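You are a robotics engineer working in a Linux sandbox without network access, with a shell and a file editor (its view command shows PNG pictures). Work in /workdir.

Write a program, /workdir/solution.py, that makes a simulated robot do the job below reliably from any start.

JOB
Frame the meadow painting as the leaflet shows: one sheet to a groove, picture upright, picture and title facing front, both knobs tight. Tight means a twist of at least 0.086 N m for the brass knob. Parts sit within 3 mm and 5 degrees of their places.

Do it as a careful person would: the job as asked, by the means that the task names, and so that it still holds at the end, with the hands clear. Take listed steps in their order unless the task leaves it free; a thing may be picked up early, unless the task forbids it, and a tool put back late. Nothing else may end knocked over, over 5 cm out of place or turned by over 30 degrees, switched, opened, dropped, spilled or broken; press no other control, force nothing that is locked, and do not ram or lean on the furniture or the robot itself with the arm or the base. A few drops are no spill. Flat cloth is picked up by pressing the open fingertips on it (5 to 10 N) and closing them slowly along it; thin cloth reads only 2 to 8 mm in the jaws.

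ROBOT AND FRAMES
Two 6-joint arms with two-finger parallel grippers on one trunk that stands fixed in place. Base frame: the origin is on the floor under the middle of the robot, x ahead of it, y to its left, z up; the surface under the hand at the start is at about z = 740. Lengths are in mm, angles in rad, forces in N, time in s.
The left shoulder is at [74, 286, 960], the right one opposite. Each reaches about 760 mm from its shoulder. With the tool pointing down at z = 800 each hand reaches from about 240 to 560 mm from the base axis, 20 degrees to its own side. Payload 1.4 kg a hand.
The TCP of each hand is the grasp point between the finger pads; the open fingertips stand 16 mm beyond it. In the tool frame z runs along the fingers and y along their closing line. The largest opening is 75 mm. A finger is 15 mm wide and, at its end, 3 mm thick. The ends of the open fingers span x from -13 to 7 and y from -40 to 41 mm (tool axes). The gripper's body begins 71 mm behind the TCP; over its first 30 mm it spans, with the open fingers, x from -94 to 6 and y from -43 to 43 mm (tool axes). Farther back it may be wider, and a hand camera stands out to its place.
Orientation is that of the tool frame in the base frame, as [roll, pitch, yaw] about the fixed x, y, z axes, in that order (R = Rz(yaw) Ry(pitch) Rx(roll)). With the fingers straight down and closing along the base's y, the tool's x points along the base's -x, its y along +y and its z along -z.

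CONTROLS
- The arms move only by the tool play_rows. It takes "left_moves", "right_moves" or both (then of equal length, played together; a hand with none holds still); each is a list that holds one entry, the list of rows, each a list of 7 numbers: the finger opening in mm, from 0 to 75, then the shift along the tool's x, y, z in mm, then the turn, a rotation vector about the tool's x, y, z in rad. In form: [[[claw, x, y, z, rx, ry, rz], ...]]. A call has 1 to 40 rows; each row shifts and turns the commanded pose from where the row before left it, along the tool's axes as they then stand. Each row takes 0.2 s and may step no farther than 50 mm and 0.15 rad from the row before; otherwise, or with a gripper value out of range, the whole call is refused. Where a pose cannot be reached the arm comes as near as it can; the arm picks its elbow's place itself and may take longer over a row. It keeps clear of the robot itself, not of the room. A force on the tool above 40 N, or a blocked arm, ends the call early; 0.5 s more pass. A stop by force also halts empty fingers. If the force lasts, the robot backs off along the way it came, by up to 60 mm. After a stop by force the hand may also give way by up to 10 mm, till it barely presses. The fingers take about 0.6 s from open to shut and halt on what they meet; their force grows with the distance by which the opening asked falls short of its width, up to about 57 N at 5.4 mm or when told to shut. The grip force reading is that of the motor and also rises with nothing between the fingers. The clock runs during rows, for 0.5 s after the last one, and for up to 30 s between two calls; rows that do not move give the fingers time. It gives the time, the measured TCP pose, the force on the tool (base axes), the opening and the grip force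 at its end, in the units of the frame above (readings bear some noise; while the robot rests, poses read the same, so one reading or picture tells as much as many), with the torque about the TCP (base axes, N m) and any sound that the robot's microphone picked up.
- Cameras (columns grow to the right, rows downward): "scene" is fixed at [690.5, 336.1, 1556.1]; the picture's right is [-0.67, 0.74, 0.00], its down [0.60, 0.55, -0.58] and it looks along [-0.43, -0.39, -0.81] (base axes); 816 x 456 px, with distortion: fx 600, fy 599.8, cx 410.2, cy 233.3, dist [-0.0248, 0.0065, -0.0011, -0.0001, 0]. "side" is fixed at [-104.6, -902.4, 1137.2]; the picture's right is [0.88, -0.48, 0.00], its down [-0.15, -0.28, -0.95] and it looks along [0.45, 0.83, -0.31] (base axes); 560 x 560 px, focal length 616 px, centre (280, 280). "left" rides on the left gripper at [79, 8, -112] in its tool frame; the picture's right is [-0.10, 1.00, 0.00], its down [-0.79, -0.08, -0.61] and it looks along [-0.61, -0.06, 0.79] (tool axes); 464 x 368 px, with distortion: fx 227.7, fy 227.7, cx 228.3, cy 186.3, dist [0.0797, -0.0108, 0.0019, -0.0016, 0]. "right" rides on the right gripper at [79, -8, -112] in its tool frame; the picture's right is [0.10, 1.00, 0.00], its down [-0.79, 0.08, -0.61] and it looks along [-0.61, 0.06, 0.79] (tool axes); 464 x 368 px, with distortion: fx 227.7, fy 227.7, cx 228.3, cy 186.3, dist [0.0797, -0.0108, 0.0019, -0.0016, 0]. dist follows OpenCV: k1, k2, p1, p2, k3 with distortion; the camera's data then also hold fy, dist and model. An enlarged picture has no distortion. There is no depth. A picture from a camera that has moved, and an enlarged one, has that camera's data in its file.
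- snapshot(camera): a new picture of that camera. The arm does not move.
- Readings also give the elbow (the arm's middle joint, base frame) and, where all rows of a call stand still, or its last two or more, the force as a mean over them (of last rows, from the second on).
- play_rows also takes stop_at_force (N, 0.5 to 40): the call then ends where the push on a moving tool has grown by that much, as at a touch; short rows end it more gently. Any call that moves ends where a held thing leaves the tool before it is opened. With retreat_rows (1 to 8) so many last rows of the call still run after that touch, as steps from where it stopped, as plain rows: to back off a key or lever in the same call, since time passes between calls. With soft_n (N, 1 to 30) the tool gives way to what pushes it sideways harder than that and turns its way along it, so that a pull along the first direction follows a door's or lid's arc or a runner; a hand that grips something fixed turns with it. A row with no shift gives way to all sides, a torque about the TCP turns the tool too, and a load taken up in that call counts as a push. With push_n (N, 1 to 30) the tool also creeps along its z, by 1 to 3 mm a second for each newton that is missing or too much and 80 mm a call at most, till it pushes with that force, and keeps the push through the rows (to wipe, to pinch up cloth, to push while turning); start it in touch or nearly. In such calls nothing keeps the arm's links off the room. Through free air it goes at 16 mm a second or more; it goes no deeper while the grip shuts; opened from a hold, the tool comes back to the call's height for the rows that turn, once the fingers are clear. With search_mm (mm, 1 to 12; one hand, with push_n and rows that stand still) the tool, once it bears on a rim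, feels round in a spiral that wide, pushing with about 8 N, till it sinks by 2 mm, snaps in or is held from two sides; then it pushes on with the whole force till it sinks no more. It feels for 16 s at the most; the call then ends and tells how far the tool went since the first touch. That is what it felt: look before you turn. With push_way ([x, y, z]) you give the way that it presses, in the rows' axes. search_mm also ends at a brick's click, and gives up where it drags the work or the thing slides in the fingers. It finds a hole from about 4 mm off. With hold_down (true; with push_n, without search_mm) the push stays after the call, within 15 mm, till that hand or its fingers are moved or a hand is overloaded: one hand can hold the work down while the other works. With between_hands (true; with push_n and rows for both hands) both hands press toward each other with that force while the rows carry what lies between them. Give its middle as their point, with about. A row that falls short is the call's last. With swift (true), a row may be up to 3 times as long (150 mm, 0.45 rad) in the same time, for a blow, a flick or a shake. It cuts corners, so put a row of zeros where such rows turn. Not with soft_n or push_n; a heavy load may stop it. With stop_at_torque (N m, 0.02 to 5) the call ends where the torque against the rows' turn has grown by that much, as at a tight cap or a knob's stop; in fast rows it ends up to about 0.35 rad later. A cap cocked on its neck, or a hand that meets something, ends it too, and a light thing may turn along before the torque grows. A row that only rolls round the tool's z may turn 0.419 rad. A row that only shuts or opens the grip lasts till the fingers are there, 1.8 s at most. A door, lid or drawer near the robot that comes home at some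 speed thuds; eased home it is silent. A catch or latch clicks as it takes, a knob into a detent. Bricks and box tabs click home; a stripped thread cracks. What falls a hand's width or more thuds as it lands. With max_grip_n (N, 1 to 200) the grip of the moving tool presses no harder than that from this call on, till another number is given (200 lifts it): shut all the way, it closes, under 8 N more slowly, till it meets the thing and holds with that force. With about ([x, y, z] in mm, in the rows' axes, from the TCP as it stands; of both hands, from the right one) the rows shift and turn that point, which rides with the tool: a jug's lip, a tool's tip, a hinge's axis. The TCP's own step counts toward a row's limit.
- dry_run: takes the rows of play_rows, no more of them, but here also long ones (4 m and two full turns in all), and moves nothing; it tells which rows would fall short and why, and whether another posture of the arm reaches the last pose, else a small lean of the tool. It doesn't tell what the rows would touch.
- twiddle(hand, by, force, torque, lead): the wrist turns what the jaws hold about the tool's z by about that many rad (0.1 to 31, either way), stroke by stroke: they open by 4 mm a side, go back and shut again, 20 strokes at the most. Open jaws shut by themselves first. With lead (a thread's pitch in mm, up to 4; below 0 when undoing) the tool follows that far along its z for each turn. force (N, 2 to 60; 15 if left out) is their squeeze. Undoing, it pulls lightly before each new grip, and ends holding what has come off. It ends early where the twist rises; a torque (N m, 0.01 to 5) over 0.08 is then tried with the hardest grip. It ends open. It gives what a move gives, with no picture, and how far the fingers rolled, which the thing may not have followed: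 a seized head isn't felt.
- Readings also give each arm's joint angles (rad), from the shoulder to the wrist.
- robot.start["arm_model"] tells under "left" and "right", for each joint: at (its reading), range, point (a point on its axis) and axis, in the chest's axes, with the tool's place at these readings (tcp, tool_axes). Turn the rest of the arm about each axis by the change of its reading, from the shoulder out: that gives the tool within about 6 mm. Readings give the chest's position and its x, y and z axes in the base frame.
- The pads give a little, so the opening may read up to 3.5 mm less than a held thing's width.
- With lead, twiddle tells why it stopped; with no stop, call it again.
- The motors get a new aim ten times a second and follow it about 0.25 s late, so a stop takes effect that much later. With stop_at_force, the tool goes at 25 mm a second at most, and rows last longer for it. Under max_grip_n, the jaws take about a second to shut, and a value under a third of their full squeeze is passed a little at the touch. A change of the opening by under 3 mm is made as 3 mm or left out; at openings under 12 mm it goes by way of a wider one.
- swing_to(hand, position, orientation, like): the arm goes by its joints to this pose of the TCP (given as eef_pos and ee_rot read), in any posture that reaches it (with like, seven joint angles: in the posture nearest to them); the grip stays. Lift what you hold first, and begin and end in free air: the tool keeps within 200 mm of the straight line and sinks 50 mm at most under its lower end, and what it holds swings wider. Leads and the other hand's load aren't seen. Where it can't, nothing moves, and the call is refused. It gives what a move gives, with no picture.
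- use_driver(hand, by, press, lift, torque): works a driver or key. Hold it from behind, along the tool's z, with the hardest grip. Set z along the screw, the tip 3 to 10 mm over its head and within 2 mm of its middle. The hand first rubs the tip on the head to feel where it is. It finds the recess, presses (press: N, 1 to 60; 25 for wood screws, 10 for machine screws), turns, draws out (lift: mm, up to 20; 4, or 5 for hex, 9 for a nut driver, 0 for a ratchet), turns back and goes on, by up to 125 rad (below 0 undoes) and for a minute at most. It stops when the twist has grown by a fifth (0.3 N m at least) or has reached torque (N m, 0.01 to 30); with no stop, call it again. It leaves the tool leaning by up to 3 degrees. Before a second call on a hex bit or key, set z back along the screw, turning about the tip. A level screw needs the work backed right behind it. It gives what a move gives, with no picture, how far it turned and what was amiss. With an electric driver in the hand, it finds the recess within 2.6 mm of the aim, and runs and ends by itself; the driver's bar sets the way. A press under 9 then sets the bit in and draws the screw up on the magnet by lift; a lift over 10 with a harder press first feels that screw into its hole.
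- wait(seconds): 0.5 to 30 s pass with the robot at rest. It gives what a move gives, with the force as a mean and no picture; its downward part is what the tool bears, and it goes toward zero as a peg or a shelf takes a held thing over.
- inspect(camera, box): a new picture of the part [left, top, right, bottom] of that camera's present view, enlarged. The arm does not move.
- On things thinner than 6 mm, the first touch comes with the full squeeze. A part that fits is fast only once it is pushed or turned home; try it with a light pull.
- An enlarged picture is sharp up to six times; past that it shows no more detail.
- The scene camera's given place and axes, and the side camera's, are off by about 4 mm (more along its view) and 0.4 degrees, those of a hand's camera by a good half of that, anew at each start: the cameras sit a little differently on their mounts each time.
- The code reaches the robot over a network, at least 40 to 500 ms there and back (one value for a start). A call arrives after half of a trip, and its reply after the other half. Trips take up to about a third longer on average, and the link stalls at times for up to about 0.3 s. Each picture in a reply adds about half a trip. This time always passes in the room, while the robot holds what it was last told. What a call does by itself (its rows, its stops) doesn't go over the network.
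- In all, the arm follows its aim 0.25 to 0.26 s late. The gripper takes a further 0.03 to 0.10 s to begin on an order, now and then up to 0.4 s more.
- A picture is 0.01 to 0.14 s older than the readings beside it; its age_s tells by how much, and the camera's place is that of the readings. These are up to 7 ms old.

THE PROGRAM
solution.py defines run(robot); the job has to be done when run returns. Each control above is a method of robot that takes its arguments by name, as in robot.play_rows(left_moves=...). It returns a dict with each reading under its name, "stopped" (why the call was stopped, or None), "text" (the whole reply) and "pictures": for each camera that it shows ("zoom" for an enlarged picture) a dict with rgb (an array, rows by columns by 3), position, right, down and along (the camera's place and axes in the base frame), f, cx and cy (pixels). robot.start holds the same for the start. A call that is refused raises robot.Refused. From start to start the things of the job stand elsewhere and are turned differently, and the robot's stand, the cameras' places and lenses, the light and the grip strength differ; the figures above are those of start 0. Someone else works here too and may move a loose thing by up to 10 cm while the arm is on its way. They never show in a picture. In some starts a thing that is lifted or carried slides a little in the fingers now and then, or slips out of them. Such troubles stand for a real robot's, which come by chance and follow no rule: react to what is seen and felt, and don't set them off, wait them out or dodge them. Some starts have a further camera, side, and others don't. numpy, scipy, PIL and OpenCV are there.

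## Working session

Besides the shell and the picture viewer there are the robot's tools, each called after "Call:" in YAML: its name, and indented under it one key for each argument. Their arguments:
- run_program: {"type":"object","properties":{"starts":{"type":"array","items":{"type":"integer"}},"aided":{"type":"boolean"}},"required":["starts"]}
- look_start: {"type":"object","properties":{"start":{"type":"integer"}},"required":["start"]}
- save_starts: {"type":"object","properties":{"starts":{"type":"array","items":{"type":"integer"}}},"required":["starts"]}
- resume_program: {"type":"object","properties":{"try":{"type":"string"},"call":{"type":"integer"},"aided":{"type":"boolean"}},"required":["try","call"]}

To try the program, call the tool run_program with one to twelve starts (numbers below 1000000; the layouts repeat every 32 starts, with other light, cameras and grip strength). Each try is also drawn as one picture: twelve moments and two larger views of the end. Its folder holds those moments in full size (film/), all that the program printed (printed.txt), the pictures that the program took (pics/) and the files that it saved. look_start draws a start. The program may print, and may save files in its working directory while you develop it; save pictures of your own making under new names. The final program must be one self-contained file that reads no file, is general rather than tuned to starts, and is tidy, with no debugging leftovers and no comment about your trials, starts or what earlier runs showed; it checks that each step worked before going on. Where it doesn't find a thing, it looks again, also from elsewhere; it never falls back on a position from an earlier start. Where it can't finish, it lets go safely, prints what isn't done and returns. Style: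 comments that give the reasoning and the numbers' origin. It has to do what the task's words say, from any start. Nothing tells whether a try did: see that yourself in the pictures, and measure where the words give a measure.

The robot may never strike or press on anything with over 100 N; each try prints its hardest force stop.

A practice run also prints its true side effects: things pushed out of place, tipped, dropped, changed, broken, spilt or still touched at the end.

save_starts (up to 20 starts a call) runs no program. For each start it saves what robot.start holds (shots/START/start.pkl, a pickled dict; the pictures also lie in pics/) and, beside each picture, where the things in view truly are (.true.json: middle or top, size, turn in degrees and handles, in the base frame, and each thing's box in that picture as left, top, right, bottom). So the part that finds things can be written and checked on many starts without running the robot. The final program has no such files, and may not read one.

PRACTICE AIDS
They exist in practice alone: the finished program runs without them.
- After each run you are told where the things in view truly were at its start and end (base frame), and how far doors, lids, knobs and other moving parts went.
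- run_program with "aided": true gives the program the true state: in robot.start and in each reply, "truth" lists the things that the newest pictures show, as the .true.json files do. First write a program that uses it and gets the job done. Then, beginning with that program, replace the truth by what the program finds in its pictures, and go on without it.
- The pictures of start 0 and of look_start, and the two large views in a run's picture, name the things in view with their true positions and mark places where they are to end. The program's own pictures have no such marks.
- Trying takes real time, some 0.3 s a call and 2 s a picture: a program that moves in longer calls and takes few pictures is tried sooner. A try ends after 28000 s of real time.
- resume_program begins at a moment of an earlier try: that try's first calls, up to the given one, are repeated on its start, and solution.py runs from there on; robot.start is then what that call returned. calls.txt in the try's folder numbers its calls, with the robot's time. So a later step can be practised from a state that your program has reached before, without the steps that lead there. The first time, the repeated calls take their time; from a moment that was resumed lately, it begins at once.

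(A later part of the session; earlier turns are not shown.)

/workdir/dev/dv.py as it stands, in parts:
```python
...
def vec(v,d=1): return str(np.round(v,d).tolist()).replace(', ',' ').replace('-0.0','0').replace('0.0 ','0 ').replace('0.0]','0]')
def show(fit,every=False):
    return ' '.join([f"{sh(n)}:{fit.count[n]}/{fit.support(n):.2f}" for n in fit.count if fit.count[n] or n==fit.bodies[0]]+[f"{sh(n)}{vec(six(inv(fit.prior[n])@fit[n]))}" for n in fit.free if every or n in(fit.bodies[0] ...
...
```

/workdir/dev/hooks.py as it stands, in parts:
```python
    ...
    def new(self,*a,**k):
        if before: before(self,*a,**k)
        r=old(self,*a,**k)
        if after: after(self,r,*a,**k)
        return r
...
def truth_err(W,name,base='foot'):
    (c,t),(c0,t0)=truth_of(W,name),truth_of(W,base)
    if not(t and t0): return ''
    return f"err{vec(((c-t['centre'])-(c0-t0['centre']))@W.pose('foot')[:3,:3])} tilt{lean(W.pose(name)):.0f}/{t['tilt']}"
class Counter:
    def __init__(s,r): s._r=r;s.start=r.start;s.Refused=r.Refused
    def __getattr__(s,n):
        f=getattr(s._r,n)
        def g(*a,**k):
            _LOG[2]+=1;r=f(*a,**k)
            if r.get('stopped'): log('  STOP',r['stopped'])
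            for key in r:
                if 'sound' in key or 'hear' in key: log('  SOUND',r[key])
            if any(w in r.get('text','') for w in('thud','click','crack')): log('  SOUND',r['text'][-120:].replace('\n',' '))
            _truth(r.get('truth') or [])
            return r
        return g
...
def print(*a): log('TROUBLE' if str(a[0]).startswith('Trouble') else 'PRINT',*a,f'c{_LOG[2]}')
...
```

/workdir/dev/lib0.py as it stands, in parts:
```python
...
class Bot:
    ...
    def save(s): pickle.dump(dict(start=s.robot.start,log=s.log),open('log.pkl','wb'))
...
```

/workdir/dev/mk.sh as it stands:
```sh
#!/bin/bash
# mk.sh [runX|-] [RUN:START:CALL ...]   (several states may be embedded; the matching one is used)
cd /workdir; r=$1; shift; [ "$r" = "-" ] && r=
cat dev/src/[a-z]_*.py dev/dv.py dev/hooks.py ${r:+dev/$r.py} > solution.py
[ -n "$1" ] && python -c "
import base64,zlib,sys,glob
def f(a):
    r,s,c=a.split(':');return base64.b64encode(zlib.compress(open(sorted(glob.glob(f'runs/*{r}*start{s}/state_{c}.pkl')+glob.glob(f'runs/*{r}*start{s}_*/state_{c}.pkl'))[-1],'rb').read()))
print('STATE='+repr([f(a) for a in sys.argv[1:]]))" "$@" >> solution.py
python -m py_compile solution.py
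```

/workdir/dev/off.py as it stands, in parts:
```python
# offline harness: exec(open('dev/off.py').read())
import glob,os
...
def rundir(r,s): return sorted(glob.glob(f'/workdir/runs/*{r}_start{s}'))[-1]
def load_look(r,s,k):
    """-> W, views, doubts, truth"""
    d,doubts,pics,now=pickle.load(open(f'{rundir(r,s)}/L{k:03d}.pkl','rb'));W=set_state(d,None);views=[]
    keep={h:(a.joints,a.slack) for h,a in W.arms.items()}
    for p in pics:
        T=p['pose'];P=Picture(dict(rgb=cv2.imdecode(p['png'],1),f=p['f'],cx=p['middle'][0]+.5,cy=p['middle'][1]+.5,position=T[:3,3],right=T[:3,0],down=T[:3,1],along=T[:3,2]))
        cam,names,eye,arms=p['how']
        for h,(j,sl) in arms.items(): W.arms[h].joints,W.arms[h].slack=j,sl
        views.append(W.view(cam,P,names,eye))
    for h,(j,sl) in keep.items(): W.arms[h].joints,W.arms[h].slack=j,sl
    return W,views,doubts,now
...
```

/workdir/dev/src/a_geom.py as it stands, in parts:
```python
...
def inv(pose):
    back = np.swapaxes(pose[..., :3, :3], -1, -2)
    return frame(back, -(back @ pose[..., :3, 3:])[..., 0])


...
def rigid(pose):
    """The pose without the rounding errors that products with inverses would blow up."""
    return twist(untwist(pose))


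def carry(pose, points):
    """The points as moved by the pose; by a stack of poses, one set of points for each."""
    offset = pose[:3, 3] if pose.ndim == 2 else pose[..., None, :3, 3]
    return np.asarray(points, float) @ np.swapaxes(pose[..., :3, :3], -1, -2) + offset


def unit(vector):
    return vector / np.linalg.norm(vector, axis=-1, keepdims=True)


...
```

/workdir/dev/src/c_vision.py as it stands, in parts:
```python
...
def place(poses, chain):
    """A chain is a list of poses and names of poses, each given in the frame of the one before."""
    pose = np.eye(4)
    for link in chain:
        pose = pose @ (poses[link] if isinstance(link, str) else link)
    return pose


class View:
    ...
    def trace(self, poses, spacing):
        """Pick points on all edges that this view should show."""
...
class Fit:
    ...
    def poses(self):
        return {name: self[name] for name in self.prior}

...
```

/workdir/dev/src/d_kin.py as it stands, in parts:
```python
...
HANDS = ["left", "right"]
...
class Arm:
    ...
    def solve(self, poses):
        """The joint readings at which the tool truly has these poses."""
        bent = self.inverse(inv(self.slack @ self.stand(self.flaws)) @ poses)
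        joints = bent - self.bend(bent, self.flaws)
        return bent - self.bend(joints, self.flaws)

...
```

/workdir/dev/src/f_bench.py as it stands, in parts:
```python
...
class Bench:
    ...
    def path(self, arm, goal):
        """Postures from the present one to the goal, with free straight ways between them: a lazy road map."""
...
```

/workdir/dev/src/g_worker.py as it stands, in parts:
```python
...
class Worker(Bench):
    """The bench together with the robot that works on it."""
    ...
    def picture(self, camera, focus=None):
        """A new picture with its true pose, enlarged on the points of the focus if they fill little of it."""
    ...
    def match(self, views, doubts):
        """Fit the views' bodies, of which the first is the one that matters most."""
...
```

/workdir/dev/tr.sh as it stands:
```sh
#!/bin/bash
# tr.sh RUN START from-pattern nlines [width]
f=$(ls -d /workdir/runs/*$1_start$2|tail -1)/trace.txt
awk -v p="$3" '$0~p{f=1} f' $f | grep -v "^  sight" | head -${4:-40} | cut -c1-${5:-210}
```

```bash
cd /workdir; dev/tr.sh 030 15 "STATE window" 100 230 | grep -v "^  settle" | sed -E 's/ (u1|u2|bottom):[0-9]+\// \1 /g'
```

```text
STATE window mount call 378 cpu1
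take right window mount tool[0 -27 151 -116 116 21] c378
park left c378
  L001 ri rack:310/0.70 rack[-0.6 0.9 0 0 0 0.3]
  width 1.00 of 2.00 54.90 [-0.5 0 -0.5 0 0.1 0]
hand_over right window mount tool[0 51 143 77 77 -64]  c388
  L002 le+ri window:242/0.87 window[0 0.7 0.5 0.2 -0.1 0.1]
  width 1.00 of 2.00 55.50 [0.5 0 -1.6 0 -0.1 0]
fit_part left window mount c399
  L003 sc+si+ri window:567/0.69 foot:56/0.97 u1 0.95 u2 0.82 bottom 0.69 window[-0.2 -1.3 0.3 0 0.1 0.1] foot[0.2 0.9 0 0 0 -0.3]
    at window [-31.8 -1.2 155.2 0.2 0.4 0.5] err[-0.3 -0.7 0.2] tilt0/0 c404
thread left window mount   112.00 c404
  L004 ri+sc+si window:689/0.77 foot:74/0.85 u1 0.95 u2 0.85 bottom 0.84 window[-0.1 -0.3 -0.7 0.1 0 0] foot[0 -0.3 0 0 0 0]
    at window [1.0 1.0 151.9 4.9 -0.1 0] err[0 -1.3 -1.3] tilt5/5 c413
  lag -0.35 [1.2 0.2 -0.4] [1.6, -0.5, 0.4]
  L005 ri+sc+si window:594/0.68 foot:105/1.00 u1 0.91 u2 0.77 bottom 0.95 window[0.4 -0.1 0.5 -0.1 -0.1 0] foot[0 -0.4 0 0 0 0.1]
    at window [0.7 -1.2 142.6 5.0 -0.3 -0.1] err[0.4 -0.9 0.3] tilt5/5 c420
  lag 0.68 [0.7 -0.5 0.7] [1.8, 0.0, 0.3]
  L006 ri+sc+si window:558/0.74 foot:138/1.00 u1 0.96 u2 0.85 bottom 0.93 window[-0.5 -0.6 -0.4 0 0.1 -0.1] foot[0.3 -0.2 0 0 0 0]
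    at window [-0.6 -2.1 118.5 1.4 0 0] err[0.1 -0.3 0.5] tilt1/1 c425
let_go left window mount foot 14 c426
  L007 sc+si+ri window:399/0.77 foot:231/1.00 u1 0.91 u2 0.90 bottom 0.93 window[0.1 0 -0.5 0.2 0.2 -0.1] foot[0.1 -0.8 0 0 0 0.1]
    sits window [-0.1 0.7 -0.5 0.2 0.2 -0.2] err[0.3 -0.3 -0.5] tilt0/0 c431
STATE clear pane call 431 cpu10
take right clear pane tool[0 13 147 -91 91 52] c431
park left c431
  L008 sc+si rack:981/0.70 rack[-0.7 -1.5 0 0 0 -0.1]
  width 1.00 of 2.00 55.30 [0.2 0 -0.1 0 0.2 0]
fit_part right clear pane c442
  L009 sc+si+le clear:597/0.66 foot:254/0.90 u1 0.94 u2 0.94 bottom 0.96 clear[0.4 0.8 0.7 0.3 -0.1 0.1] foot[-0.5 1.0 0 0 0 0]
    at clear [-29.0 -2.3 151.7 -0.4 0.3 -0.1] err[0.1 -0.6 0.7] tilt1/1 c447
thread right clear pane   112.00 c447
  L010 le+sc+si clear:595/0.68 foot:165/0.93 u1 0.97 u2 0.94 bottom 0.91 clear[0.1 0.3 -0.1 0 0 0.1] foot[0.2 -0.1 0 0 0 0]
    at clear [-1.3 -2.4 150.9 -5.3 0.6 0.1] err[0.2 -0.4 1.5] tilt5/6 c456
  lag -0.95 [1.6 1.6 -0.9] [5.9, -0.5, 2.7]
  L011 le+sc+si clear:593/0.71 foot:194/0.89 u1 0.95 u2 0.92 bottom 0.96 clear[0 -1.1 0.1 -0.1 0 -0.1] foot[-0.8 0.2 0 0 0 0.2]
    at clear [0.3 0.5 141.4 -5.4 0.5 -0.3] err[-0.2 -0.6 1.1] tilt5/6 c466
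  lag 0.99 [1.4 -0.4 1.0] [1.2, -0.1, 0.2]
  L012 le+sc+si clear:492/0.69 foot:216/0.84 u1 0.91 u2 0.86 bottom 0.97 clear[-0.1 0.8 0 0.1 0.1 0.1] foot[0.4 0.3 0 0 0 -0.1]
    at clear [-0.4 0.1 125.4 -1.7 0.4 -0.1] err[-0.3 -2.0 1.3] tilt2/2 c472
let_go right clear pane foot 14 c473
  L013 sc+si+le+ri clear:457/0.75 foot:441/0.94 u1 0.92 u2 0.86 bottom 0.93 clear[0.4 -0.6 0.4 0.1 -0.2 -0.2] foot[-0.2 -0.2 0 0 0 0]
    sits clear [0.4 0.4 0.4 0.1 -0.2 -0.3] err[-0.1 0.2 0.4] tilt0/0 c479
STATE top rail call 479 cpu22
take right top rail tool[0 -1 21 -116 -116 -21] c479
  L014 ri top:128/0.98 board:113/0.97 top[0 0 0 0 0 0]
  width 31.10 of 32.00 54.80 [0.2 0 -0.7 0 0.2 0]
fit_part right top rail c489
park left c489
  L015 sc+si+le top:379/0.89 foot:132/1.00 u1 0.89 u2 0.92 bottom 0.88 top[0 -0.2 -0.4 0.1 0 0] foot[0.9 0.1 0 0 0 -0.1]
    at top [-2.9 -3.3 40.5 0 0 0.5] err[0.1 -1.7 -0.5] tilt0/0 c495
insert right top rail  c495
  L016 le+sc+si top:361/0.87 foot:136/0.94 u1 0.89 u2 0.91 bottom 0.92 top[0 -0.3 0.1 0.1 0.1 -0.1] foot[0.3 0.1 0 0 0 0]
    at top [-0.2 -0.8 30.4 0 0.3 -0.1] err[-0.2 -1.2 0.4] tilt0/0 c501
  above 21.37
  L017 le+sc+si+le top:408/0.86 foot:219/0.96 u1 0.91 u2 0.90 bottom 0.91 top[0 0.1 0 0 0 0.1] foot[-0.1 -0.4 0 0 0 0]
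    at top [0.3 1.2 -0.6 0.2 0.1 0] err[0.3 -0.5 -0.6] tilt0/0 c510
  above -0.56
let_go right top rail foot 14 c511
  L018 sc+si+le+ri top:558/0.88 foot:216/0.99 u1 0.91 u2 0.92 bottom 0.86 top[0.1 0.3 -0.7 0.1 0.2 0] foot[0.4 -0.4 0 0 0 0]
    sits top [0.2 1.2 -0.7 0.1 0.2 -0.2] err[0.2 -0.9 -0.7] tilt0/0 c517
STATE first knob call 517 cpu30
take right first knob tool[0 -5 19 -116 116 21] c517
  L019 ri k1:56/0.88 board:49/0.74 k2:52/0.69 k1[0 -0.3 0 0 0 -0.1]
  width 16.80 of 18.00 54.80 [0.4 0 1.5 0 0.1 0]
fit_part right first knob c524
park left c524
  L020 ri+le k1:38/0.70 u1 0.92 top:206/0.97 k1[0.1 0.7 0.3 -0.1 0 0] foot[-0.3 1.0 0 0 0 0.1]
  L021 ri+le+le k1:48/0.73 u1 0.82 top:278/0.91 k1[0 2.2 -0.6 0.3 0 0] foot[-0.3 1.2 0 0 0 0.2]
    at k1 [1.5 -6.4 18.0 0.1 -0.1 -120.2] err[-0.9 -0.7 -0.2] tilt0/1 c531
insert right first knob  c531
  L022 ri+le k1:44/0.76 u1 0.84 top:215/0.87 k1[0 0.6 -0.3 0.3 0 0] foot[0.3 -0.5 0 0 0 0.1]
  L023 ri+le+le k1:50/0.74 u1 0.84 top:303/0.90 k1[0 0.5 -0.2 0.2 0 0] foot[0.2 -0.6 0 0 0 0.2]
    at k1 [-0.3 0.6 11.5 0.1 0.1 -120.1] err[-0.6 0.5 0.3] tilt0/1 c538
  above 4.62
let_go right first knob foot 14 c540
  L024 sc+le+ri k1:131/0.76 u1 0.93 u2 1.00 top:313/0.93 k1[0.3 -0.1 -0.7 -0.1 0.2 0] foot[-0.2 0.3 0 0 0 -0.2]
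    sits k1 [0 -0.4 3.9 -0.1 0.2 0] err[-0.3 -0.2 -0.3] tilt0/0 c545
screw first knob c545
park left c545
```

View /workdir/runs/030_start15/film.png

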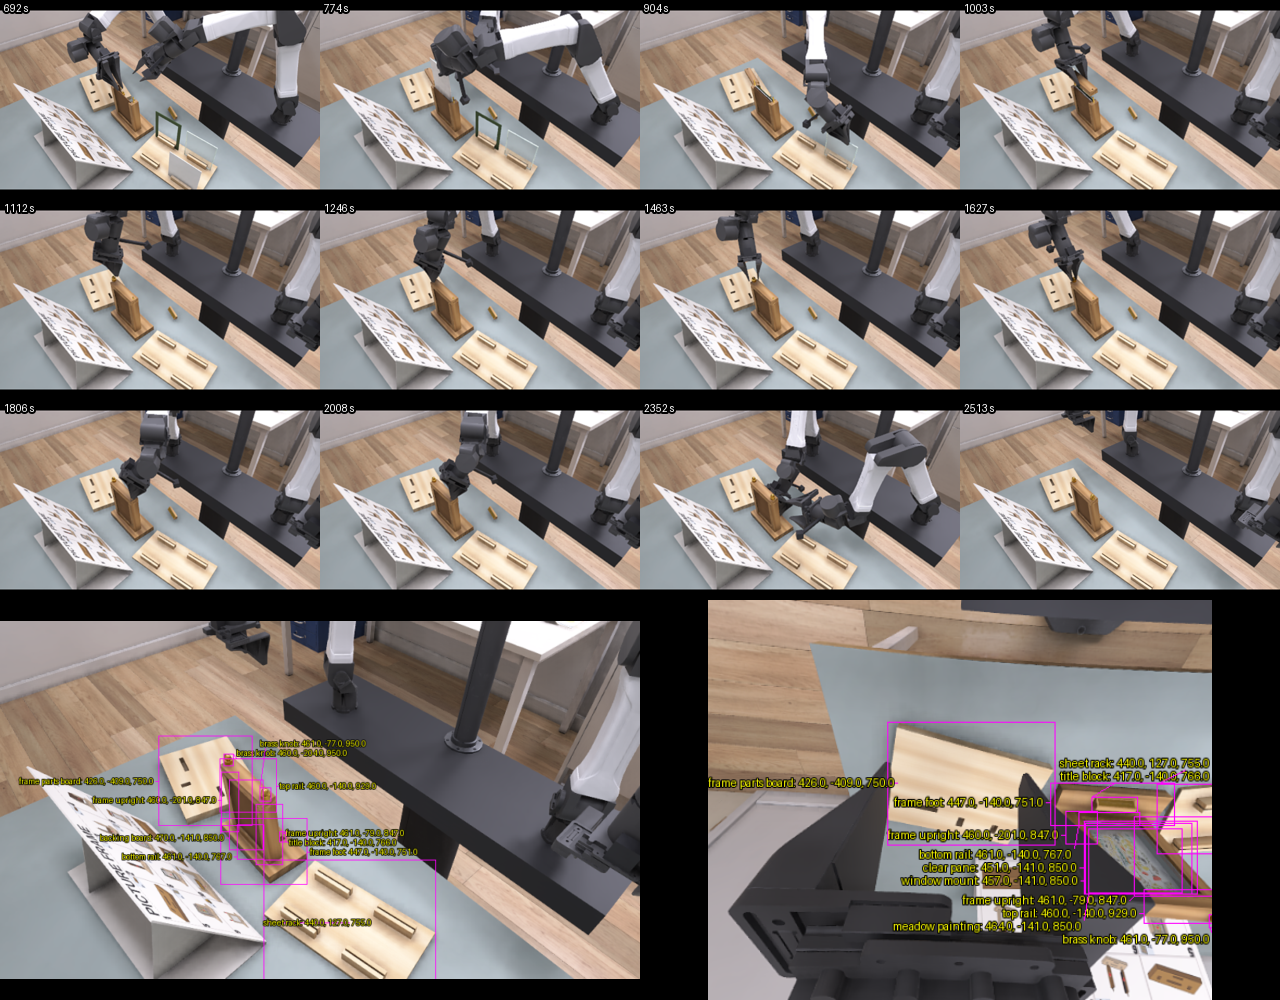

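```bash
cd /workdir && dev/tr.sh 030 15 "^screw first" 2000 230 | grep -v "^  settle" | sed -E 's/ (u1|u2|bottom):[0-9]+\// \1 /g' | awk '/^    tq/{printf "%s/%s ",$2,$3;next}{print}' | cut -c1-330 | head -130
```

```text
screw first knob c545
park left c545
  L025 ri k1:52/0.80 top:115/0.90 k1[-0.1 0 -0.3 0 -0.1 0] foot[-0.5 0.1 0 0 0 -0.2]
    gap 4.19 err[-0.8 0.2 0] tilt0/0
  L026 ri k1:51/0.84 top:104/0.95 k1[0 0 0 0 0 0] foot[-0.3 1.2 0 0 0 0.1]
    gap 4.22 err[-0.7 0.2 0] tilt0/0
14.30/0.05 13.90/0.06 14.10/0.05 14.10/0.05   L027 ri k1:48/0.76 top:110/1.00 k1[0.5 0 -1.2 0 0.3 0] foot[-0.2 -1.2 0 0 0 -0.1]
    gap 3.07 err[-1.2 0.1 -0.1] tilt0/0
14.40/0.07 13.30/0.01 13.90/0.04 14.00/0.00   L028 ri k1:53/0.85 top:107/0.96 k1[-0.2 -0.1 -0.7 0.1 -0.2 0] foot[0.1 -0.4 0 0 0 0.3]
    gap 2.34 err[-0.2 -0.9 0.1] tilt0/0
13.40/0.06 14.00/0.09 14.70/0.03 15.70/0.07   L029 ri k1:47/0.76 top:102/0.97 k1[0 -0.1 -1.6 0.1 0 0] foot[0.3 0.1 0 0 0 -0.2]
    gap 0.74 err[-0.3 -1.0 -0.5] tilt0/0
14.90/0.01 14.40/0.04 11.80/0.08   L030 ri k1:52/0.83 top:105/0.96 k1[0.6 -0.3 -0.1 0 -0.5 0] foot[-0.4 -0.4 0 0 0 0.2]
    gap 0.62 err[-0.5 -1.4 0.4] tilt0/0
14.70/0.15 13.90/0.11 14.80/0.08   L031 ri k1:55/0.87 top:113/0.98 k1[0 0 0 0 0 0] foot[0 -0.4 0 0 0 -0.1]
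    gap 0.67 err[-0.7 -1.4 0.5] tilt0/0
13.80/0.15 13.60/0.16 14.30/0.10   L032 ri k1:53/0.85 top:105/0.96 k1[0 0 -0.5 0 0 0] foot[-0.1 0.6 0 0 0 -0.2]
    gap 0.21 err[-0.9 -1.4 0] tilt0/0
33.90/0.19 32.60/0.09 30.90/0.16 32.30/0.24 33.70/0.16 STATE second knob call 714 cpu41
take right second knob tool[0 5 19 116 116 -21] c714
  L033 ri k2:55/0.85 board:43/1.00 k2[0 0.2 0 0 0 0]
  width 16.80 of 18.00 55.40 [-0.6 0 -0.2 0 -0.2 0]
fit_part right second knob c724
  L034 ri+sc k2:53/0.78 foot:33/1.00 u1 0.97 u2 0.93 top:254/0.89 bottom 0.83 k2[0 -1.0 -0.1 0 0 0] foot[-0.1 0 0 0 0 -0.3]
  L035 ri+sc+le k2:59/0.78 foot:33/1.00 u1 0.97 u2 0.91 top:394/0.89 bottom 0.83 k2[0 -0.9 0 0 0 0] foot[0.3 -0.3 0 0 0 -0.3]
    at k2 [2.2 -2.7 21.5 -0.3 0.2 119.5] err[0.5 -0.7 0.3] tilt0/1 c729
insert right second knob  c729
  L036 ri+le+sc k2:54/0.73 foot:50/1.00 u1 0.99 u2 0.91 top:374/0.87 bottom 0.88 k2[0.1 -0.5 -0.4 0 0 0] foot[0.3 -0.6 0 0 0 0]
    at k2 [-1.4 1.1 8.9 0.1 0.6 119.6] err[0.7 -0.3 -0.3] tilt1/0 c737
  L037 ri+le+sc k2:50/0.67 foot:51/1.00 u1 0.96 u2 0.88 top:389/0.90 bottom 0.88 k2[0 0 0.2 -1.1 0 0] foot[0 -0.5 0 0 0 0.1]
    at k2 [-0.5 -0.1 9.3 -0.3 -0.3 119.9] err[0.4 -0.7 0.1] tilt0/0 c745
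  above 4.62
let_go right second knob foot 14 c752
  L038 sc+le+ri k2:122/0.76 foot:45/1.00 u1 0.98 u2 0.88 top:377/0.89 bottom 0.85 k2[0.1 0 -0.4 0.1 0 0] foot[0.2 -0.2 0 0 0 -0.1]
    sits k2 [0.2 0.1 4.2 0.1 0 -0.5] err[1.2 -0.2 -1.0] tilt0/0 c757
screw second knob c757
park left c757
  L039 ri k2:58/0.92 top:52/0.96 k2[-0.1 -0.1 -0.1 0.1 0 0] foot[-0.2 0.8 0 0 0 0.2]
    gap 4.69 err[0.2 0.2 -0.5] tilt0/0
  L040 ri k2:52/0.83 top:40/0.93 k2[0 0 -0.1 0 0 0] foot[-0.3 0.4 0 0 0 0.2]
    gap 4.62 err[0 0.2 -0.6] tilt0/0
14.70/0.05 14.50/0.04 13.00/0.02 7.60/0.09   L041 ri k2:52/0.83 top:33/0.92 k2[0 -0.9 -1.0 1.0 0.3 0] foot[0.3 -0.6 0 0 0 0]
    gap 3.61 err[0.1 0 0.4] tilt1/0
14.00/0.06 13.30/0.02 13.90/0.03 14.50/0.05   L042 ri k2:52/0.84 top:39/1.00 k2[0 -0.1 -1.3 0.1 0 0] foot[0.3 0.2 0 0 0 -0.2]
    gap 2.32 err[0.3 0 0.1] tilt1/0
14.80/0.10 13.80/0.03 13.90/0.02 14.60/0.05   L043 ri k2:51/0.81 top:35/1.00 k2[0 -0.1 -1.2 0.1 0 0] foot[-0.1 -0.2 0 0 0 -0.1]
    gap 1.13 err[0.5 -0.1 -0.1] tilt1/0
14.40/0.09 13.10/0.05 13.30/0.04   L044 ri k2:51/0.81 top:32/0.89 k2[0.2 0 -0.8 0 0.2 0] foot[1.3 0.4 0 0 0 -0.6]
    gap 0.29 err[0.4 -0.1 0.1] tilt2/1
33.00/0.14 33.40/0.13 32.00/0.09 31.60/0.18 31.50/0.23   L045 ri k2:53/0.84 top:34/0.89 k2[0 0 0 0 0.1 0] foot[-0.2 0.4 0 0 0 -0.1]
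    gap 0.28 err[0.5 -0.1 0.1] tilt2/1
32.50/0.21 34.00/0.28 34.20/0.18 33.20/0.12 32.80/0.16 STATE title block call 879 cpu51
take left title block tool[3 0 17 180 0 0] c879
  L046 le title:207/0.92 title[-0.3 0.9 0.5 -0.1 0 0]
  width 66.80 of 68.00 55.20 [-0.1 0 -0.2 0 0.2 0]
set_down left title block  c887
  L047 le title:72/0.90 title[0.5 0 -0.2 0 -0.4 0]
let_go left title block  c892
take right title block tool[-8 0 18 0 135 0] c894
park left c894
  L048 ri title:285/0.92 title[-0.6 0.9 0.4 0.1 -0.4 0.1]
  width 66.80 of 68.00 55.00 [1.7 0 -0.5 0 0.1 0]
fit_part right title block c904
  L049 ri+le title:462/0.88 foot:227/0.90 u1 0.71 u2 0.88 top:6/0.75 bottom 0.70 title[1.1 -0.1 0.5 -0.3 -0.2 0] foot[-0.4 0.1 0 0 0 0.3]
    at title [-0.7 -0.6 20.3 -0.7 -0.1 0] err[0.2 0.2 0.3] tilt1/1 c908
insert right title block  c908
  L050 ri+le title:463/0.89 foot:191/0.84 u1 1.00 u2 0.85 bottom 0.68 title[-0.2 0 0 0 0.3 0.1] foot[-0.3 -2.1 0 0 0 0]
  L051 ri+le+le title:555/0.83 foot:344/0.86 u1 1.00 u2 0.81 bottom 0.28 title[-0.3 0 0.1 0 0.3 0.1] foot[-0.5 -1.4 0 0 0 -0.1]
  L052 ri+le+le+le title:576/0.81 foot:397/0.86 u1 0.95 u2 0.84 bottom 0.48 title[-0.4 0 0.1 0 0.3 0.1] foot[-0.2 -0.5 0 0 0 0]
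    at title [0 4.9 10.3 0.1 0.4 0.3] err[0 5.6 0.3] tilt0/1 c918
  L053 ri+le+le title:442/0.85 foot:316/0.87 u1 0.95 u2 0.83 bottom 0.65 title[0 0 0 0 -0.1 0] foot[0 0.8 0 0 0 0.1]
  L054 ri+le+le+le title:616/0.82 foot:456/0.90 u1 0.67 u2 0.92 bottom 0.71 title[-1.9 -5.5 0.4 0.1 0.9 0.1] foot[-1.6 1.3 0 0 0 -0.1]
  L055 ri+le+le+le+le title:815/0.78 foot:568/0.82 u1 0.77 u2 0.91 bottom 0.63 title[-0.9 -0.3 0.2 0 0.2 0] foot[-0.8 0.7 0 0 0 0.1]
    at title [-0.9 -0.1 10.9 -0.1 0.3 -0.2] err[0 5.6 0.9] tilt0/0 c931
  above 8.15
  L056 ri+le+le title:524/0.80 foot:458/0.92 u1 0.98 u2 0.88 bottom 0.82 title[0 0 0 0 0.2 0] foot[-0.7 0.4 0 0 0 -0.1]
    at title [2.1 0.2 7.0 -0.4 -0.6 -0.2] err[1.9 4.9 -1.0] tilt1/1 c941
  above 6.99
TROUBLE Trouble: the title block did not go in. c941
recover c941
retreat left c941
retreat right c942
STATE title block call 943 cpu72
fit_part right title block c943
  L057 ri+le+le title:450/0.82 foot:363/0.90 u1 0.96 u2 0.79 bottom 0.80 title[0.2 0.1 0 0 -0.1 0.1] foot[0.6 -0.1 0 0 0 0]
  L058 ri+le+le+le title:653/0.83 foot:546/0.90 u1 0.98 u2 0.81 bottom 0.84 title[0.3 0.1 0 0 -0.1 0.1] foot[0.2 -0.2 0 0 0 0]
  L059 ri+le+le+le+le title:692/0.82 foot:707/0.90 u1 0.98 u2 0.81 bottom 0.86 title[0.3 0.1 0 0 -0.1 0.1] foot[0.4 0 0 0 0 0]
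    at title [-2.1 -7.2 19.1 -0.2 0.6 -0.1] err[-0.3 0.6 0.1] tilt1/1 c952
insert right title block  c952
  L060 ri+le+le title:449/0.87 foot:406/0.88 u1 0.62 u2 0.85 bottom 0.89 title[0.4 0.2 -0.1 0 -0.1 0] foot[0.5 0.3 0 0 0 0.1]
  L061 ri+le+le+le title:611/0.83 foot:597/0.91 u1 0.69 u2 0.90 bottom 0.83 title[-0.4 0.4 0.1 0 0.2 -0.1] foot[0 0.3 0 0 0 0.1]
  L062 ri+le+le+le+le title:781/0.83 foot:757/0.90 u1 0.75 u2 0.89 bottom 0.77 title[-0.5 0.4 0.1 0 0.2 0] foot[-0.2 0.3 0 0 0 0]
    at title [0.2 -0.2 11.4 -0.1 0.6 -0.2] err[0.3 0.5 0.4] tilt1/0 c961
  above 6.81
  L063 ri+le+le title:545/0.90 foot:398/0.89 u1 0.55 u2 0.80 bottom 0.78 title[0.4 0 -0.1 0 0.5 0.1] foot[0.3 0.1 0 0 0 0]
  L064 ri+le+le+le title:582/0.78 foot:570/0.91 u1 0.73 u2 0.79 bottom 0.74 title[0.4 -0.1 -0.1 0 0.4 0.1] foot[0.4 0.3 0 0 0 0]
  L065 ri+le+le+le+le title:637/0.65 foot:707/0.89 u1 0.74 u2 0.79 bottom 0.72 title[0.3 0 -0.1 0 0.5 0.1] foot[0.1 0.4 0 0 0 0]
    at title [-0.3 -0.3 6.8 0 0.3 0] err[0.7 0.5 2.8] tilt0/0 c970
  above 6.85
TROUBLE Trouble: the title block did not go in. c970
recover c970
retreat left c970
retreat right c971
STATE title block call 972 cpu95
fit_part right title block c972
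park left c972
  L066 ri+le title:376/0.82 foot:217/0.81 u1 0.55 u2 0.89 bottom 0.84 title[0.4 -0.1 0 0 -0.6 -0.2] foot[-0.1 -0.2 0 0 0 0.6]
  L067 ri+le+le title:510/0.83 foot:410/0.86 u1 0.89 u2 0.93 bottom 0.90 title[0.3 -0.1 0 0 -0.6 0] foot[0.1 -0.2 0 0 0 0]
  L068 ri+le+le+le title:725/0.83 foot:579/0.88 u1 0.91 u2 0.91 bottom 0.88 title[0 0 0 0 -0.5 0] foot[0 -0.4 0 0 0 0]
    at title [0.2 -0.9 19.0 0.1 -0.5 0] err[0.2 0.8 1.0] tilt1/1 c981
insert right title block  c981
  L069 ri+le+le title:660/0.89 foot:370/0.83 u1 0.47 u2 0.92 bottom 0.93 title[0.8 -0.1 -0.1 0 -0.4 0] foot[0.6 -0.1 0 0 0 0.1]
  L070 ri+le+le+le title:827/0.86 foot:522/0.82 u1 0.35 u2 0.86 bottom 0.92 title[0.4 -0.1 -0.1 0 -0.3 0] foot[0.3 -0.3 0 0 0 0]
  L071 ri+le+le+le+le title:866/0.83 foot:587/0.82 u1 0.42 u2 0.87 bottom 0.92 title[0.3 0 0 0 -0.2 0] foot[0.2 -0.5 0 0 0 0]
    at title [-0.3 0.3 10.9 -0.3 -0.3 0] err[0.7 1.1 0.9] tilt0/0 c990
  above 1.62
  L072 ri+le title:347/0.93 foot:244/0.87 u1 0.10 u2 0.54 bottom 0.84 title[0.4 -0.1 -0.1 0 0 0] foot[0.5 -0.6 0 0 0 0.1]
  L073 ri+le+le title:521/0.93 foot:376/0.89 u1 0.18 u2 0.71 bottom 0.78 title[0.5 -0.1 -0.1 0 -0.1 0] foot[0.3 -0.5 0 0 0 0.1]
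  L074 ri+le+le+le title:706/0.91 foot:534/0.92 u1 0.10 u2 0.70 bottom 0.81 title[0.5 -0.1 -0.1 0 -0.1 0] foot[0.4 -0.4 0 0 0 0.1]
    at title [-0.5 0.3 0.5 0 -0.3 0] err[-0.6 1.0 0.5] tilt0/0 c999
  above 0.48
let_go right title block foot 14 c1000
  L075 sc+le+ri title:561/0.99 foot:526/0.99 u1 0.87 u2 0.95 top:89/0.87 bottom 0.86 title[-0.4 0 0.4 0 -0.3 0.1] foot[-0.6 0.5 0 0 0 0]
    sits title [-0.4 0 0.4 0 -0.3 0.1] err[0.6 0.7 0.4] tilt0/0 c1005
park left c1005
park right c1006
END c1007 cpu117
```

```bash
cd /workdir && python - <<'E'
from PIL import Image
ims=[Image.open(f'runs/030_start15/L{k:03d}.jpg') for k in (49,52,62)]
ims=[i.resize((i.width*2//3,i.height*2//3),Image.LANCZOS) for i in ims]
W=Image.new('RGB',(1856,368*3))
for k,i in enumerate(ims): W.paste(i,(0,368*k))
W.save('m0.png')
E
```

```text
(no output)
```

View /workdir/m0.png

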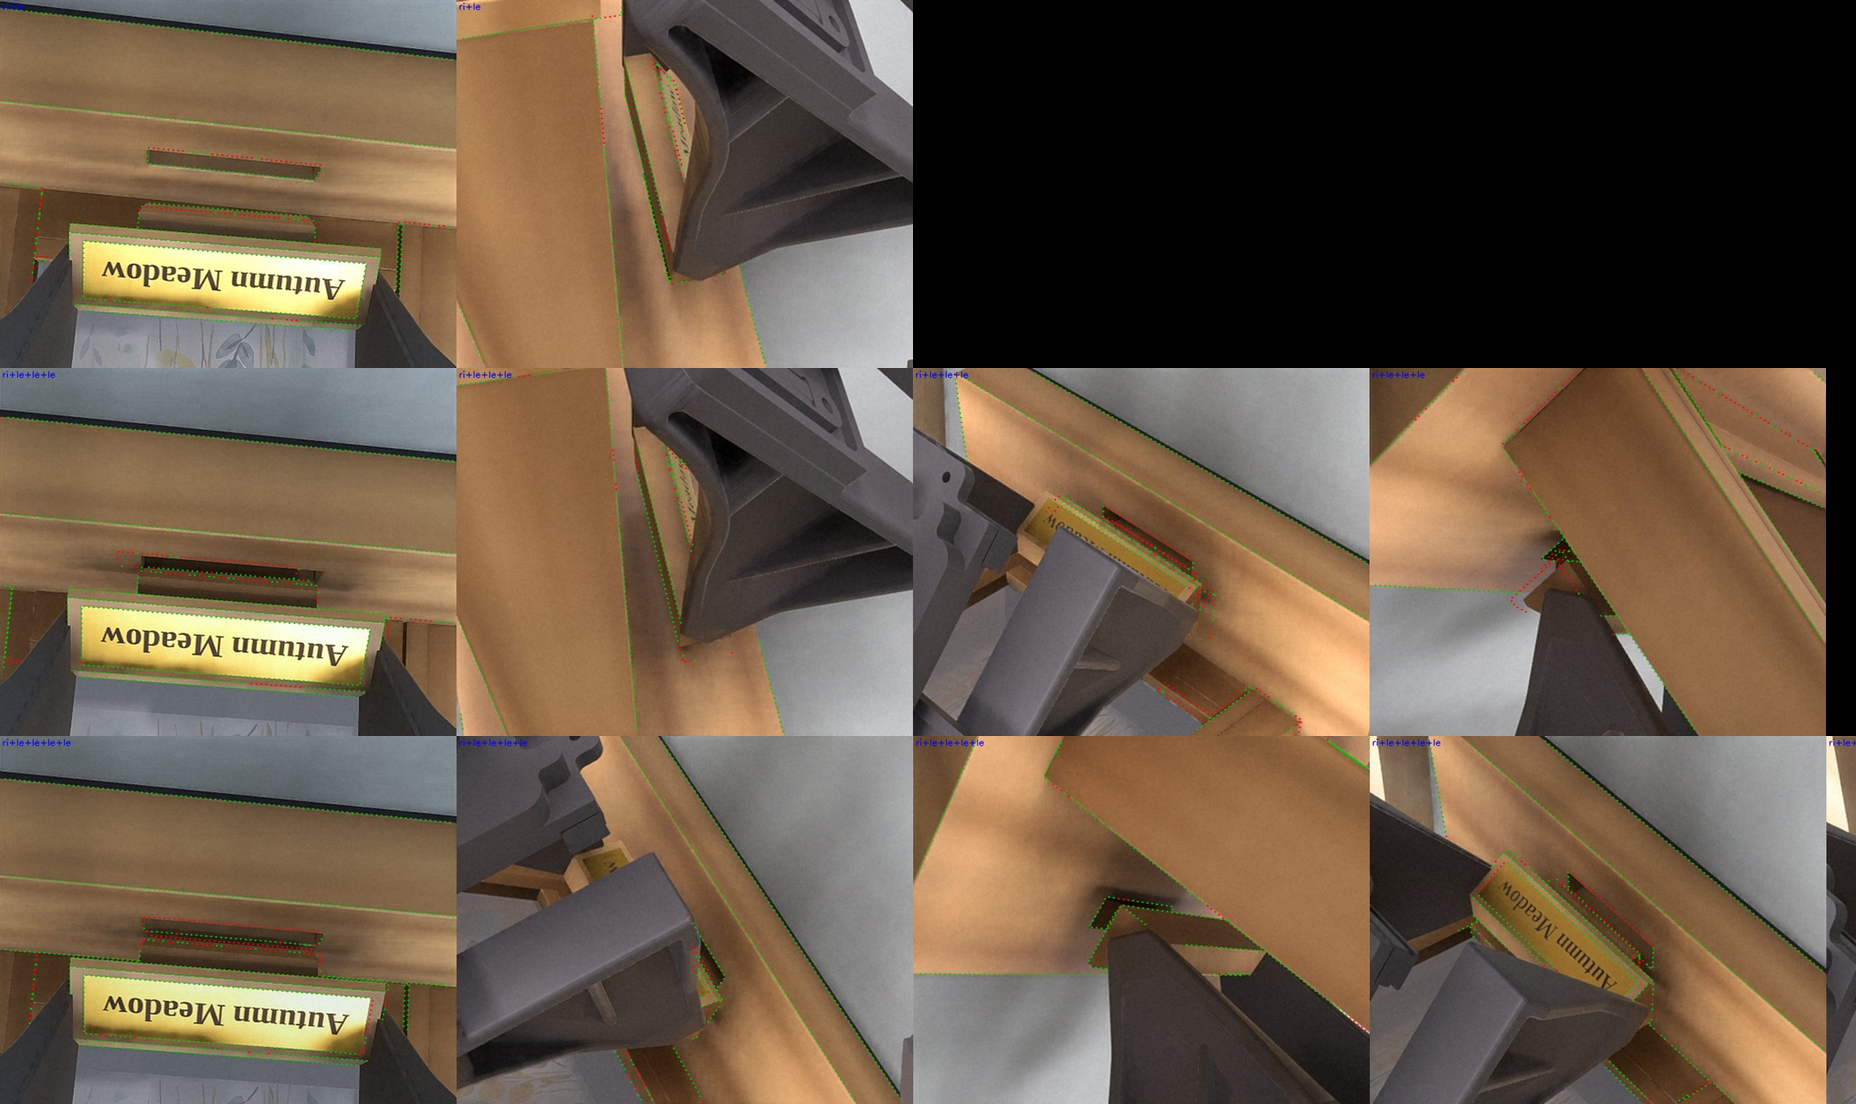

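```bash
cd /workdir && ls -l --time-style=full-iso runs/030_start15/state_*.pkl runs/030_start15/trace.txt runs/030_start15/solution.py solution.py runs/029_start15/trace.txt| awk '{print $7,$9}'; awk '{n[$4]++} END{for(k in n)print k,n[k]}' runs/030_start15/calls.txt; for c in 378 431 479 517 545 714 757 879 1007; do sed -n ${c}p runs/030_start15/calls.txt; done; sed -n 560,580p runs/030_start15/calls.txt | tr '\n' ';'; nproc; uptime; df -h /workdir | tail -1
```

```text
07:16:35.176897601 runs/029_start15/trace.txt
07:19:28.310427049 runs/030_start15/solution.py
07:21:30.685051368 runs/030_start15/state_378.pkl
07:24:00.107567353 runs/030_start15/state_431.pkl
07:26:16.726084250 runs/030_start15/state_479.pkl
07:27:53.783840111 runs/030_start15/state_517.pkl
07:43:23.391214858 runs/030_start15/state_714.pkl
07:53:55.024992074 runs/030_start15/state_879.pkl
07:56:26.565274347 runs/030_start15/state_943.pkl
07:58:29.213003639 runs/030_start15/state_972.pkl
08:00:40.941009195 runs/030_start15/trace.txt
07:18:52.272903384 solution.py
inspect 256
snapshot 42
play_rows 709
378 784.8 s inspect
431 881.4 s inspect
479 967.5 s inspect
517 1038.2 s inspect
545 1105.2 s inspect
714 1704.2 s play_rows
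757 1777.1 s inspect
879 2206.0 s play_rows
1007 2513.1 s play_rows
560 1142.1 s play_rows;561 1150.9 s play_rows;562 1153.3 s play_rows;563 1155.9 s play_rows;564 1164.8 s play_rows;565 1166.0 s play_rows;566 1167.8 s play_rows;567 1176.7 s play_rows;568 1179.1 s play_rows;569 1181.7 s play_rows;570 1190.6 s play_rows;571 1191.8 s play_rows;572 1193.6 s play_rows;573 1202.4 s play_rows;574 1204.8 s play_rows;575 1207.5 s play_rows;576 1216.3 s play_rows;577 1217.5 s play_rows;578 1219.4 s play_rows;579 1228.2 s play_rows;580 1230.6 s play_rows;2
 09:20:15 up  9:15,  0 users,  load average: 0.00, 0.00, 0.00
/dev/vda        252G  6.9G   75G   9% /
```

```bash
cd /workdir && cat > dev/reg.py <<'E'
# regression of Worker.match on logged looks of aided runs: python dev/reg.py 'code' RUN:START[:from:to] ...
exec(open('dev/off.py').read())
exec(open('dev/hooks.py').read().split("_TR={};")[1].split('class Counter')[0].replace('_NOW={}','_NOW={};_TR={}'))
exec(sys.argv[1]);E=[];t0=time.time();rng=np.random.default_rng(1)
for a in sys.argv[2:]:
    r,s,*lim=a.split(':');lo,hi=map(int,lim) if lim else (0,999)
    for f in sorted(glob.glob(rundir(r,s)+'/L*.pkl')):
        k=int(f[-7:-4])
        if not lo<=k<=hi: continue
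        W,views,doubts,_NOW=load_look(r,s,k);name=next(iter(views[0].bodies))
        if 'foot' not in views[0].bodies or name=='foot' or not _NOW: continue
        doubts=globals().get('tweak',lambda W,d:d)(W,doubts)
        fit=W.match(views,doubts)
        for n in fit.free:
            if n in HANDS: W.arms[n].slack=rigid(fit[n]@inv(fit.prior[n])@W.arms[n].slack)
            elif n in W.poses: W.poses[n]=fit[n]
        e=truth_err(W,name)
        if not e: continue
        v=np.array(e[4:e.index(']')].split(),float);E.append(v)
        if np.abs(v).max()>globals().get('LIM',2.1): print(a,k,e,show(fit)[:150])
E=np.array(E);print(len(E),'median',np.median(E,0),'rms',np.sqrt((np.minimum(E**2,4)).mean(0)),f'{time.time()-t0:.0f}s')
E
cat > dev/bias.py <<'E'
# mean offsets of a body's model edges: python dev/bias.py name RUN:START:from:to ...
exec(open('dev/off.py').read())
name=sys.argv[1];acc={}
for a in sys.argv[2:]:
    r,s,lo,hi=a.split(':')
    for k in range(int(lo),int(hi)+1):
        if not os.path.exists(f'{rundir(r,s)}/L{k:03d}.pkl'): continue
        W,views,doubts,now=load_look(r,s,k)
        if name not in views[0].bodies: continue
        fit=W.match(views,doubts);P=fit.poses()
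        for v in views:
            if v.how[0] not in HANDS: continue
            v.trace(P,4);o,w=v.match(3);m=(v.names==name)&(w>.4);sh_,ch=v.bodies[name];T=inv(place(P,ch))@place(P,v.camera)
            if not m.any(): continue
            pts=carry(T,v.seen[m]);Ed=np.array(sh_.edges,float);d=Ed[:,1]-Ed[:,0]
            t=np.clip(np.einsum('nek,ek->ne',pts[:,None]-Ed[:,0],d)/np.maximum((d*d).sum(1),1e-9),0,1)
            dist=np.linalg.norm(pts[:,None]-Ed[:,0]-t[...,None]*d,axis=2);e=dist.argmin(1)
            n=np.c_[v.normals[m],np.zeros(m.sum())]@T[:3,:3].T;mm=o[m]*v.seen[m,2]/v.picture.f
            for j in np.unique(e):
                q=(e==j)&(dist.min(1)<.05)
                if q.sum()>=4:
                    u=unit(d[j]);nn=n[q].mean(0);acc.setdefault(j,[]).append((unit(nn-u*(nn@u)),np.median(mm[q])))
for j,l in sorted(acc.items()):
    if len(l)<4: continue
    N=np.array([x[0] for x in l]);o=np.array([x[1] for x in l]);w=np.ones(len(o))
    for _ in range(5): x=np.linalg.solve(N.T@(N*w[:,None])+.5*np.eye(3),N.T@(w*o));w=1/(1+((o-N@x)/.2)**2)
    if np.abs(x).max()>.12: print(vec(Ed[j,0]),vec(Ed[j,1]),len(l),'shift',vec(x,2),'mad',round(np.median(np.abs(o-N@x)),2))
E
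. dev/env; (python dev/reg.py '' 030:15 029:15 > /tmp/a.txt & (python dev/bias.py foot 030:15:57:75; echo; python dev/bias.py 'title block' 030:15:57:75) > /tmp/b.txt; wait); cat /tmp/a.txt /tmp/b.txt
```

```text
030:15 20 err[-2.6 0.1 1.3] tilt0/1 k1:38/0.70 u1:47/0.92 top:206/0.97 k1[0.1 0.7 0.3 -0.1 0 0] foot[-0.3 1.0 0 0 0 0.1]
030:15 50 err[0 5.7 0.3] tilt0/1 title:463/0.89 foot:191/0.84 u1:15/1.00 u2:94/0.85 bottom:13/0.68 title[-0.2 0 0 0 0.3 0.1] foot[-0.3 -2.1 0 0 0 0]
030:15 51 err[0 5.6 0.3] tilt0/1 title:555/0.83 foot:344/0.86 u1:15/1.00 u2:112/0.81 bottom:19/0.28 title[-0.3 0 0.1 0 0.3 0.1] foot[-0.5 -1.4 0 0 0 -0.1]
030:15 52 err[0 5.6 0.3] tilt0/1 title:576/0.81 foot:397/0.86 u1:19/0.95 u2:268/0.84 bottom:66/0.48 title[-0.4 0 0.1 0 0.3 0.1] foot[-0.2 -0.5 0 0 0 0]
030:15 53 err[0.2 5.9 0.1] tilt0/0 title:442/0.85 foot:316/0.87 u1:21/0.95 u2:217/0.83 bottom:60/0.65 title[0 0 0 0 -0.1 0] foot[0 0.8 0 0 0 0.1]
030:15 55 err[0 5.6 0.9] tilt0/0 title:815/0.78 foot:568/0.82 u1:17/0.77 u2:248/0.91 bottom:106/0.63 title[-0.9 -0.3 0.2 0 0.2 0] foot[-0.8 0.7 0 0 0 0.1]
030:15 56 err[1.9 4.9 -1.0] tilt1/1 title:524/0.80 foot:458/0.92 u1:56/0.98 u2:137/0.88 bottom:141/0.82 title[0 0 0 0 0.2 0] foot[-0.7 0.4 0 0 0 -0.1]
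030:15 65 err[0.7 0.5 2.8] tilt0/0 title:637/0.65 foot:707/0.89 u1:34/0.74 u2:114/0.79 bottom:190/0.72 title[0.3 0 -0.1 0 0.5 0.1] foot[0.1 0.4 0 0 0 0]
72 median [ 0.05 -0.3   0.1 ] rms [0.59 0.92 0.69] 60s
Traceback (most recent call last):
  File "/workdir/dev/bias.py", line 12, in <module>
    if v.how[0] not in HANDS: continue
       ^^^^^
AttributeError: 'View' object has no attribute 'how'
Traceback (most recent call last):
  File "/workdir/dev/bias.py", line 12, in <module>
    if v.how[0] not in HANDS: continue
       ^^^^^
AttributeError: 'View' object has no attribute 'how'
```

```bash
cd /workdir && sed -i 's/views.append(W.view(cam,P,names,eye))/views.append(W.view(cam,P,names,eye));views[-1].how=p["how"]/' dev/off.py; . dev/env; (python dev/bias.py foot 030:15:57:75 > /tmp/a.txt & python dev/bias.py 'title block' 030:15:57:75 > /tmp/b.txt; wait); cat /tmp/a.txt; echo; cat /tmp/b.txt; python - <<'E'
from PIL import Image
i=Image.open('runs/030_start15/L065.jpg');W=Image.new('RGB',(696*3,552*2));W.paste(i,(0,0));W.paste(i.crop((696*3,0,696*5,552)),(0,552));W.resize((1566,828),Image.LANCZOS).save('m0.png')
E
dev/tr.sh 030 15 "L062" 8 250
```

```text
[48.0 95.0 0] [-48.0 95.0 0] 14 shift [0 -0.28 -0.1] mad 0.03
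[-48.0 -95.0 -20] [-48.0 -95.0 0] 5 shift [0.06 0.29 0] mad 0.03
[-48.0 95.0 -20] [-48.0 95.0 0] 4 shift [0.15 09 0] mad 0.03
[-33.4 -20.4 0] [-24.6 -20.4 0] 29 shift [0 -0.12 02] mad 0.06
[-24.6 20.4 0] [-33.4 20.4 0] 51 shift [0 03 0.2] mad 0.06
[-33.4 20.4 0] [-33.4 -20.4 0] 50 shift [0.17 0 0.37] mad 0.04

[-7.5 -31.0 3.5] [-7.5 31.0 3.5] 53 shift [0.14 0 04] mad 0.03
[-1.1 31.0 14.8] [-1.1 -31.0 14.8] 47 shift [0.19 0 -0.1] mad 0.02
[-1.1 -31.0 14.8] [-7.5 -31.0 3.5] 51 shift [0.2 0.11 -0.12] mad 0.09
[4.0 20 -6.5] [-4.0 20 -6.5] 16 shift [0 0.3 07] mad 0.31
[-4.0 20 -6.5] [-4.0 -20 -6.5] 38 shift [0.61 0 -0.35] mad 0.32
[-4.0 20 -6.5] [-4.0 20 0] 17 shift [0.1 -0.35 0] mad 0.15
[-2.5 18.5 -8.0] [-2.5 -18.5 -8.0] 25 shift [0.13 0 0.23] mad 0.07
  L062 ri+le+le+le+le title:781/0.83 foot:757/0.90 u1:24/0.75 u2:125/0.89 bottom:152/0.77 title[-0.5 0.4 0.1 0 0.2 0] foot[-0.2 0.3 0 0 0 0]
    at title [0.2 -0.2 11.4 -0.1 0.6 -0.2] err[0.3 0.5 0.4] tilt1/0 c961
  above 6.81
  L063 ri+le+le title:545/0.90 foot:398/0.89 u1:26/0.55 u2:116/0.80 bottom:173/0.78 title[0.4 0 -0.1 0 0.5 0.1] foot[0.3 0.1 0 0 0 0]
  L064 ri+le+le+le title:582/0.78 foot:570/0.91 u1:33/0.73 u2:114/0.79 bottom:186/0.74 title[0.4 -0.1 -0.1 0 0.4 0.1] foot[0.4 0.3 0 0 0 0]
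  L065 ri+le+le+le+le title:637/0.65 foot:707/0.89 u1:34/0.74 u2:114/0.79 bottom:190/0.72 title[0.3 0 -0.1 0 0.5 0.1] foot[0.1 0.4 0 0 0 0]
    at title [-0.3 -0.3 6.8 0 0.3 0] err[0.7 0.5 2.8] tilt0/0 c970
  above 6.85
```

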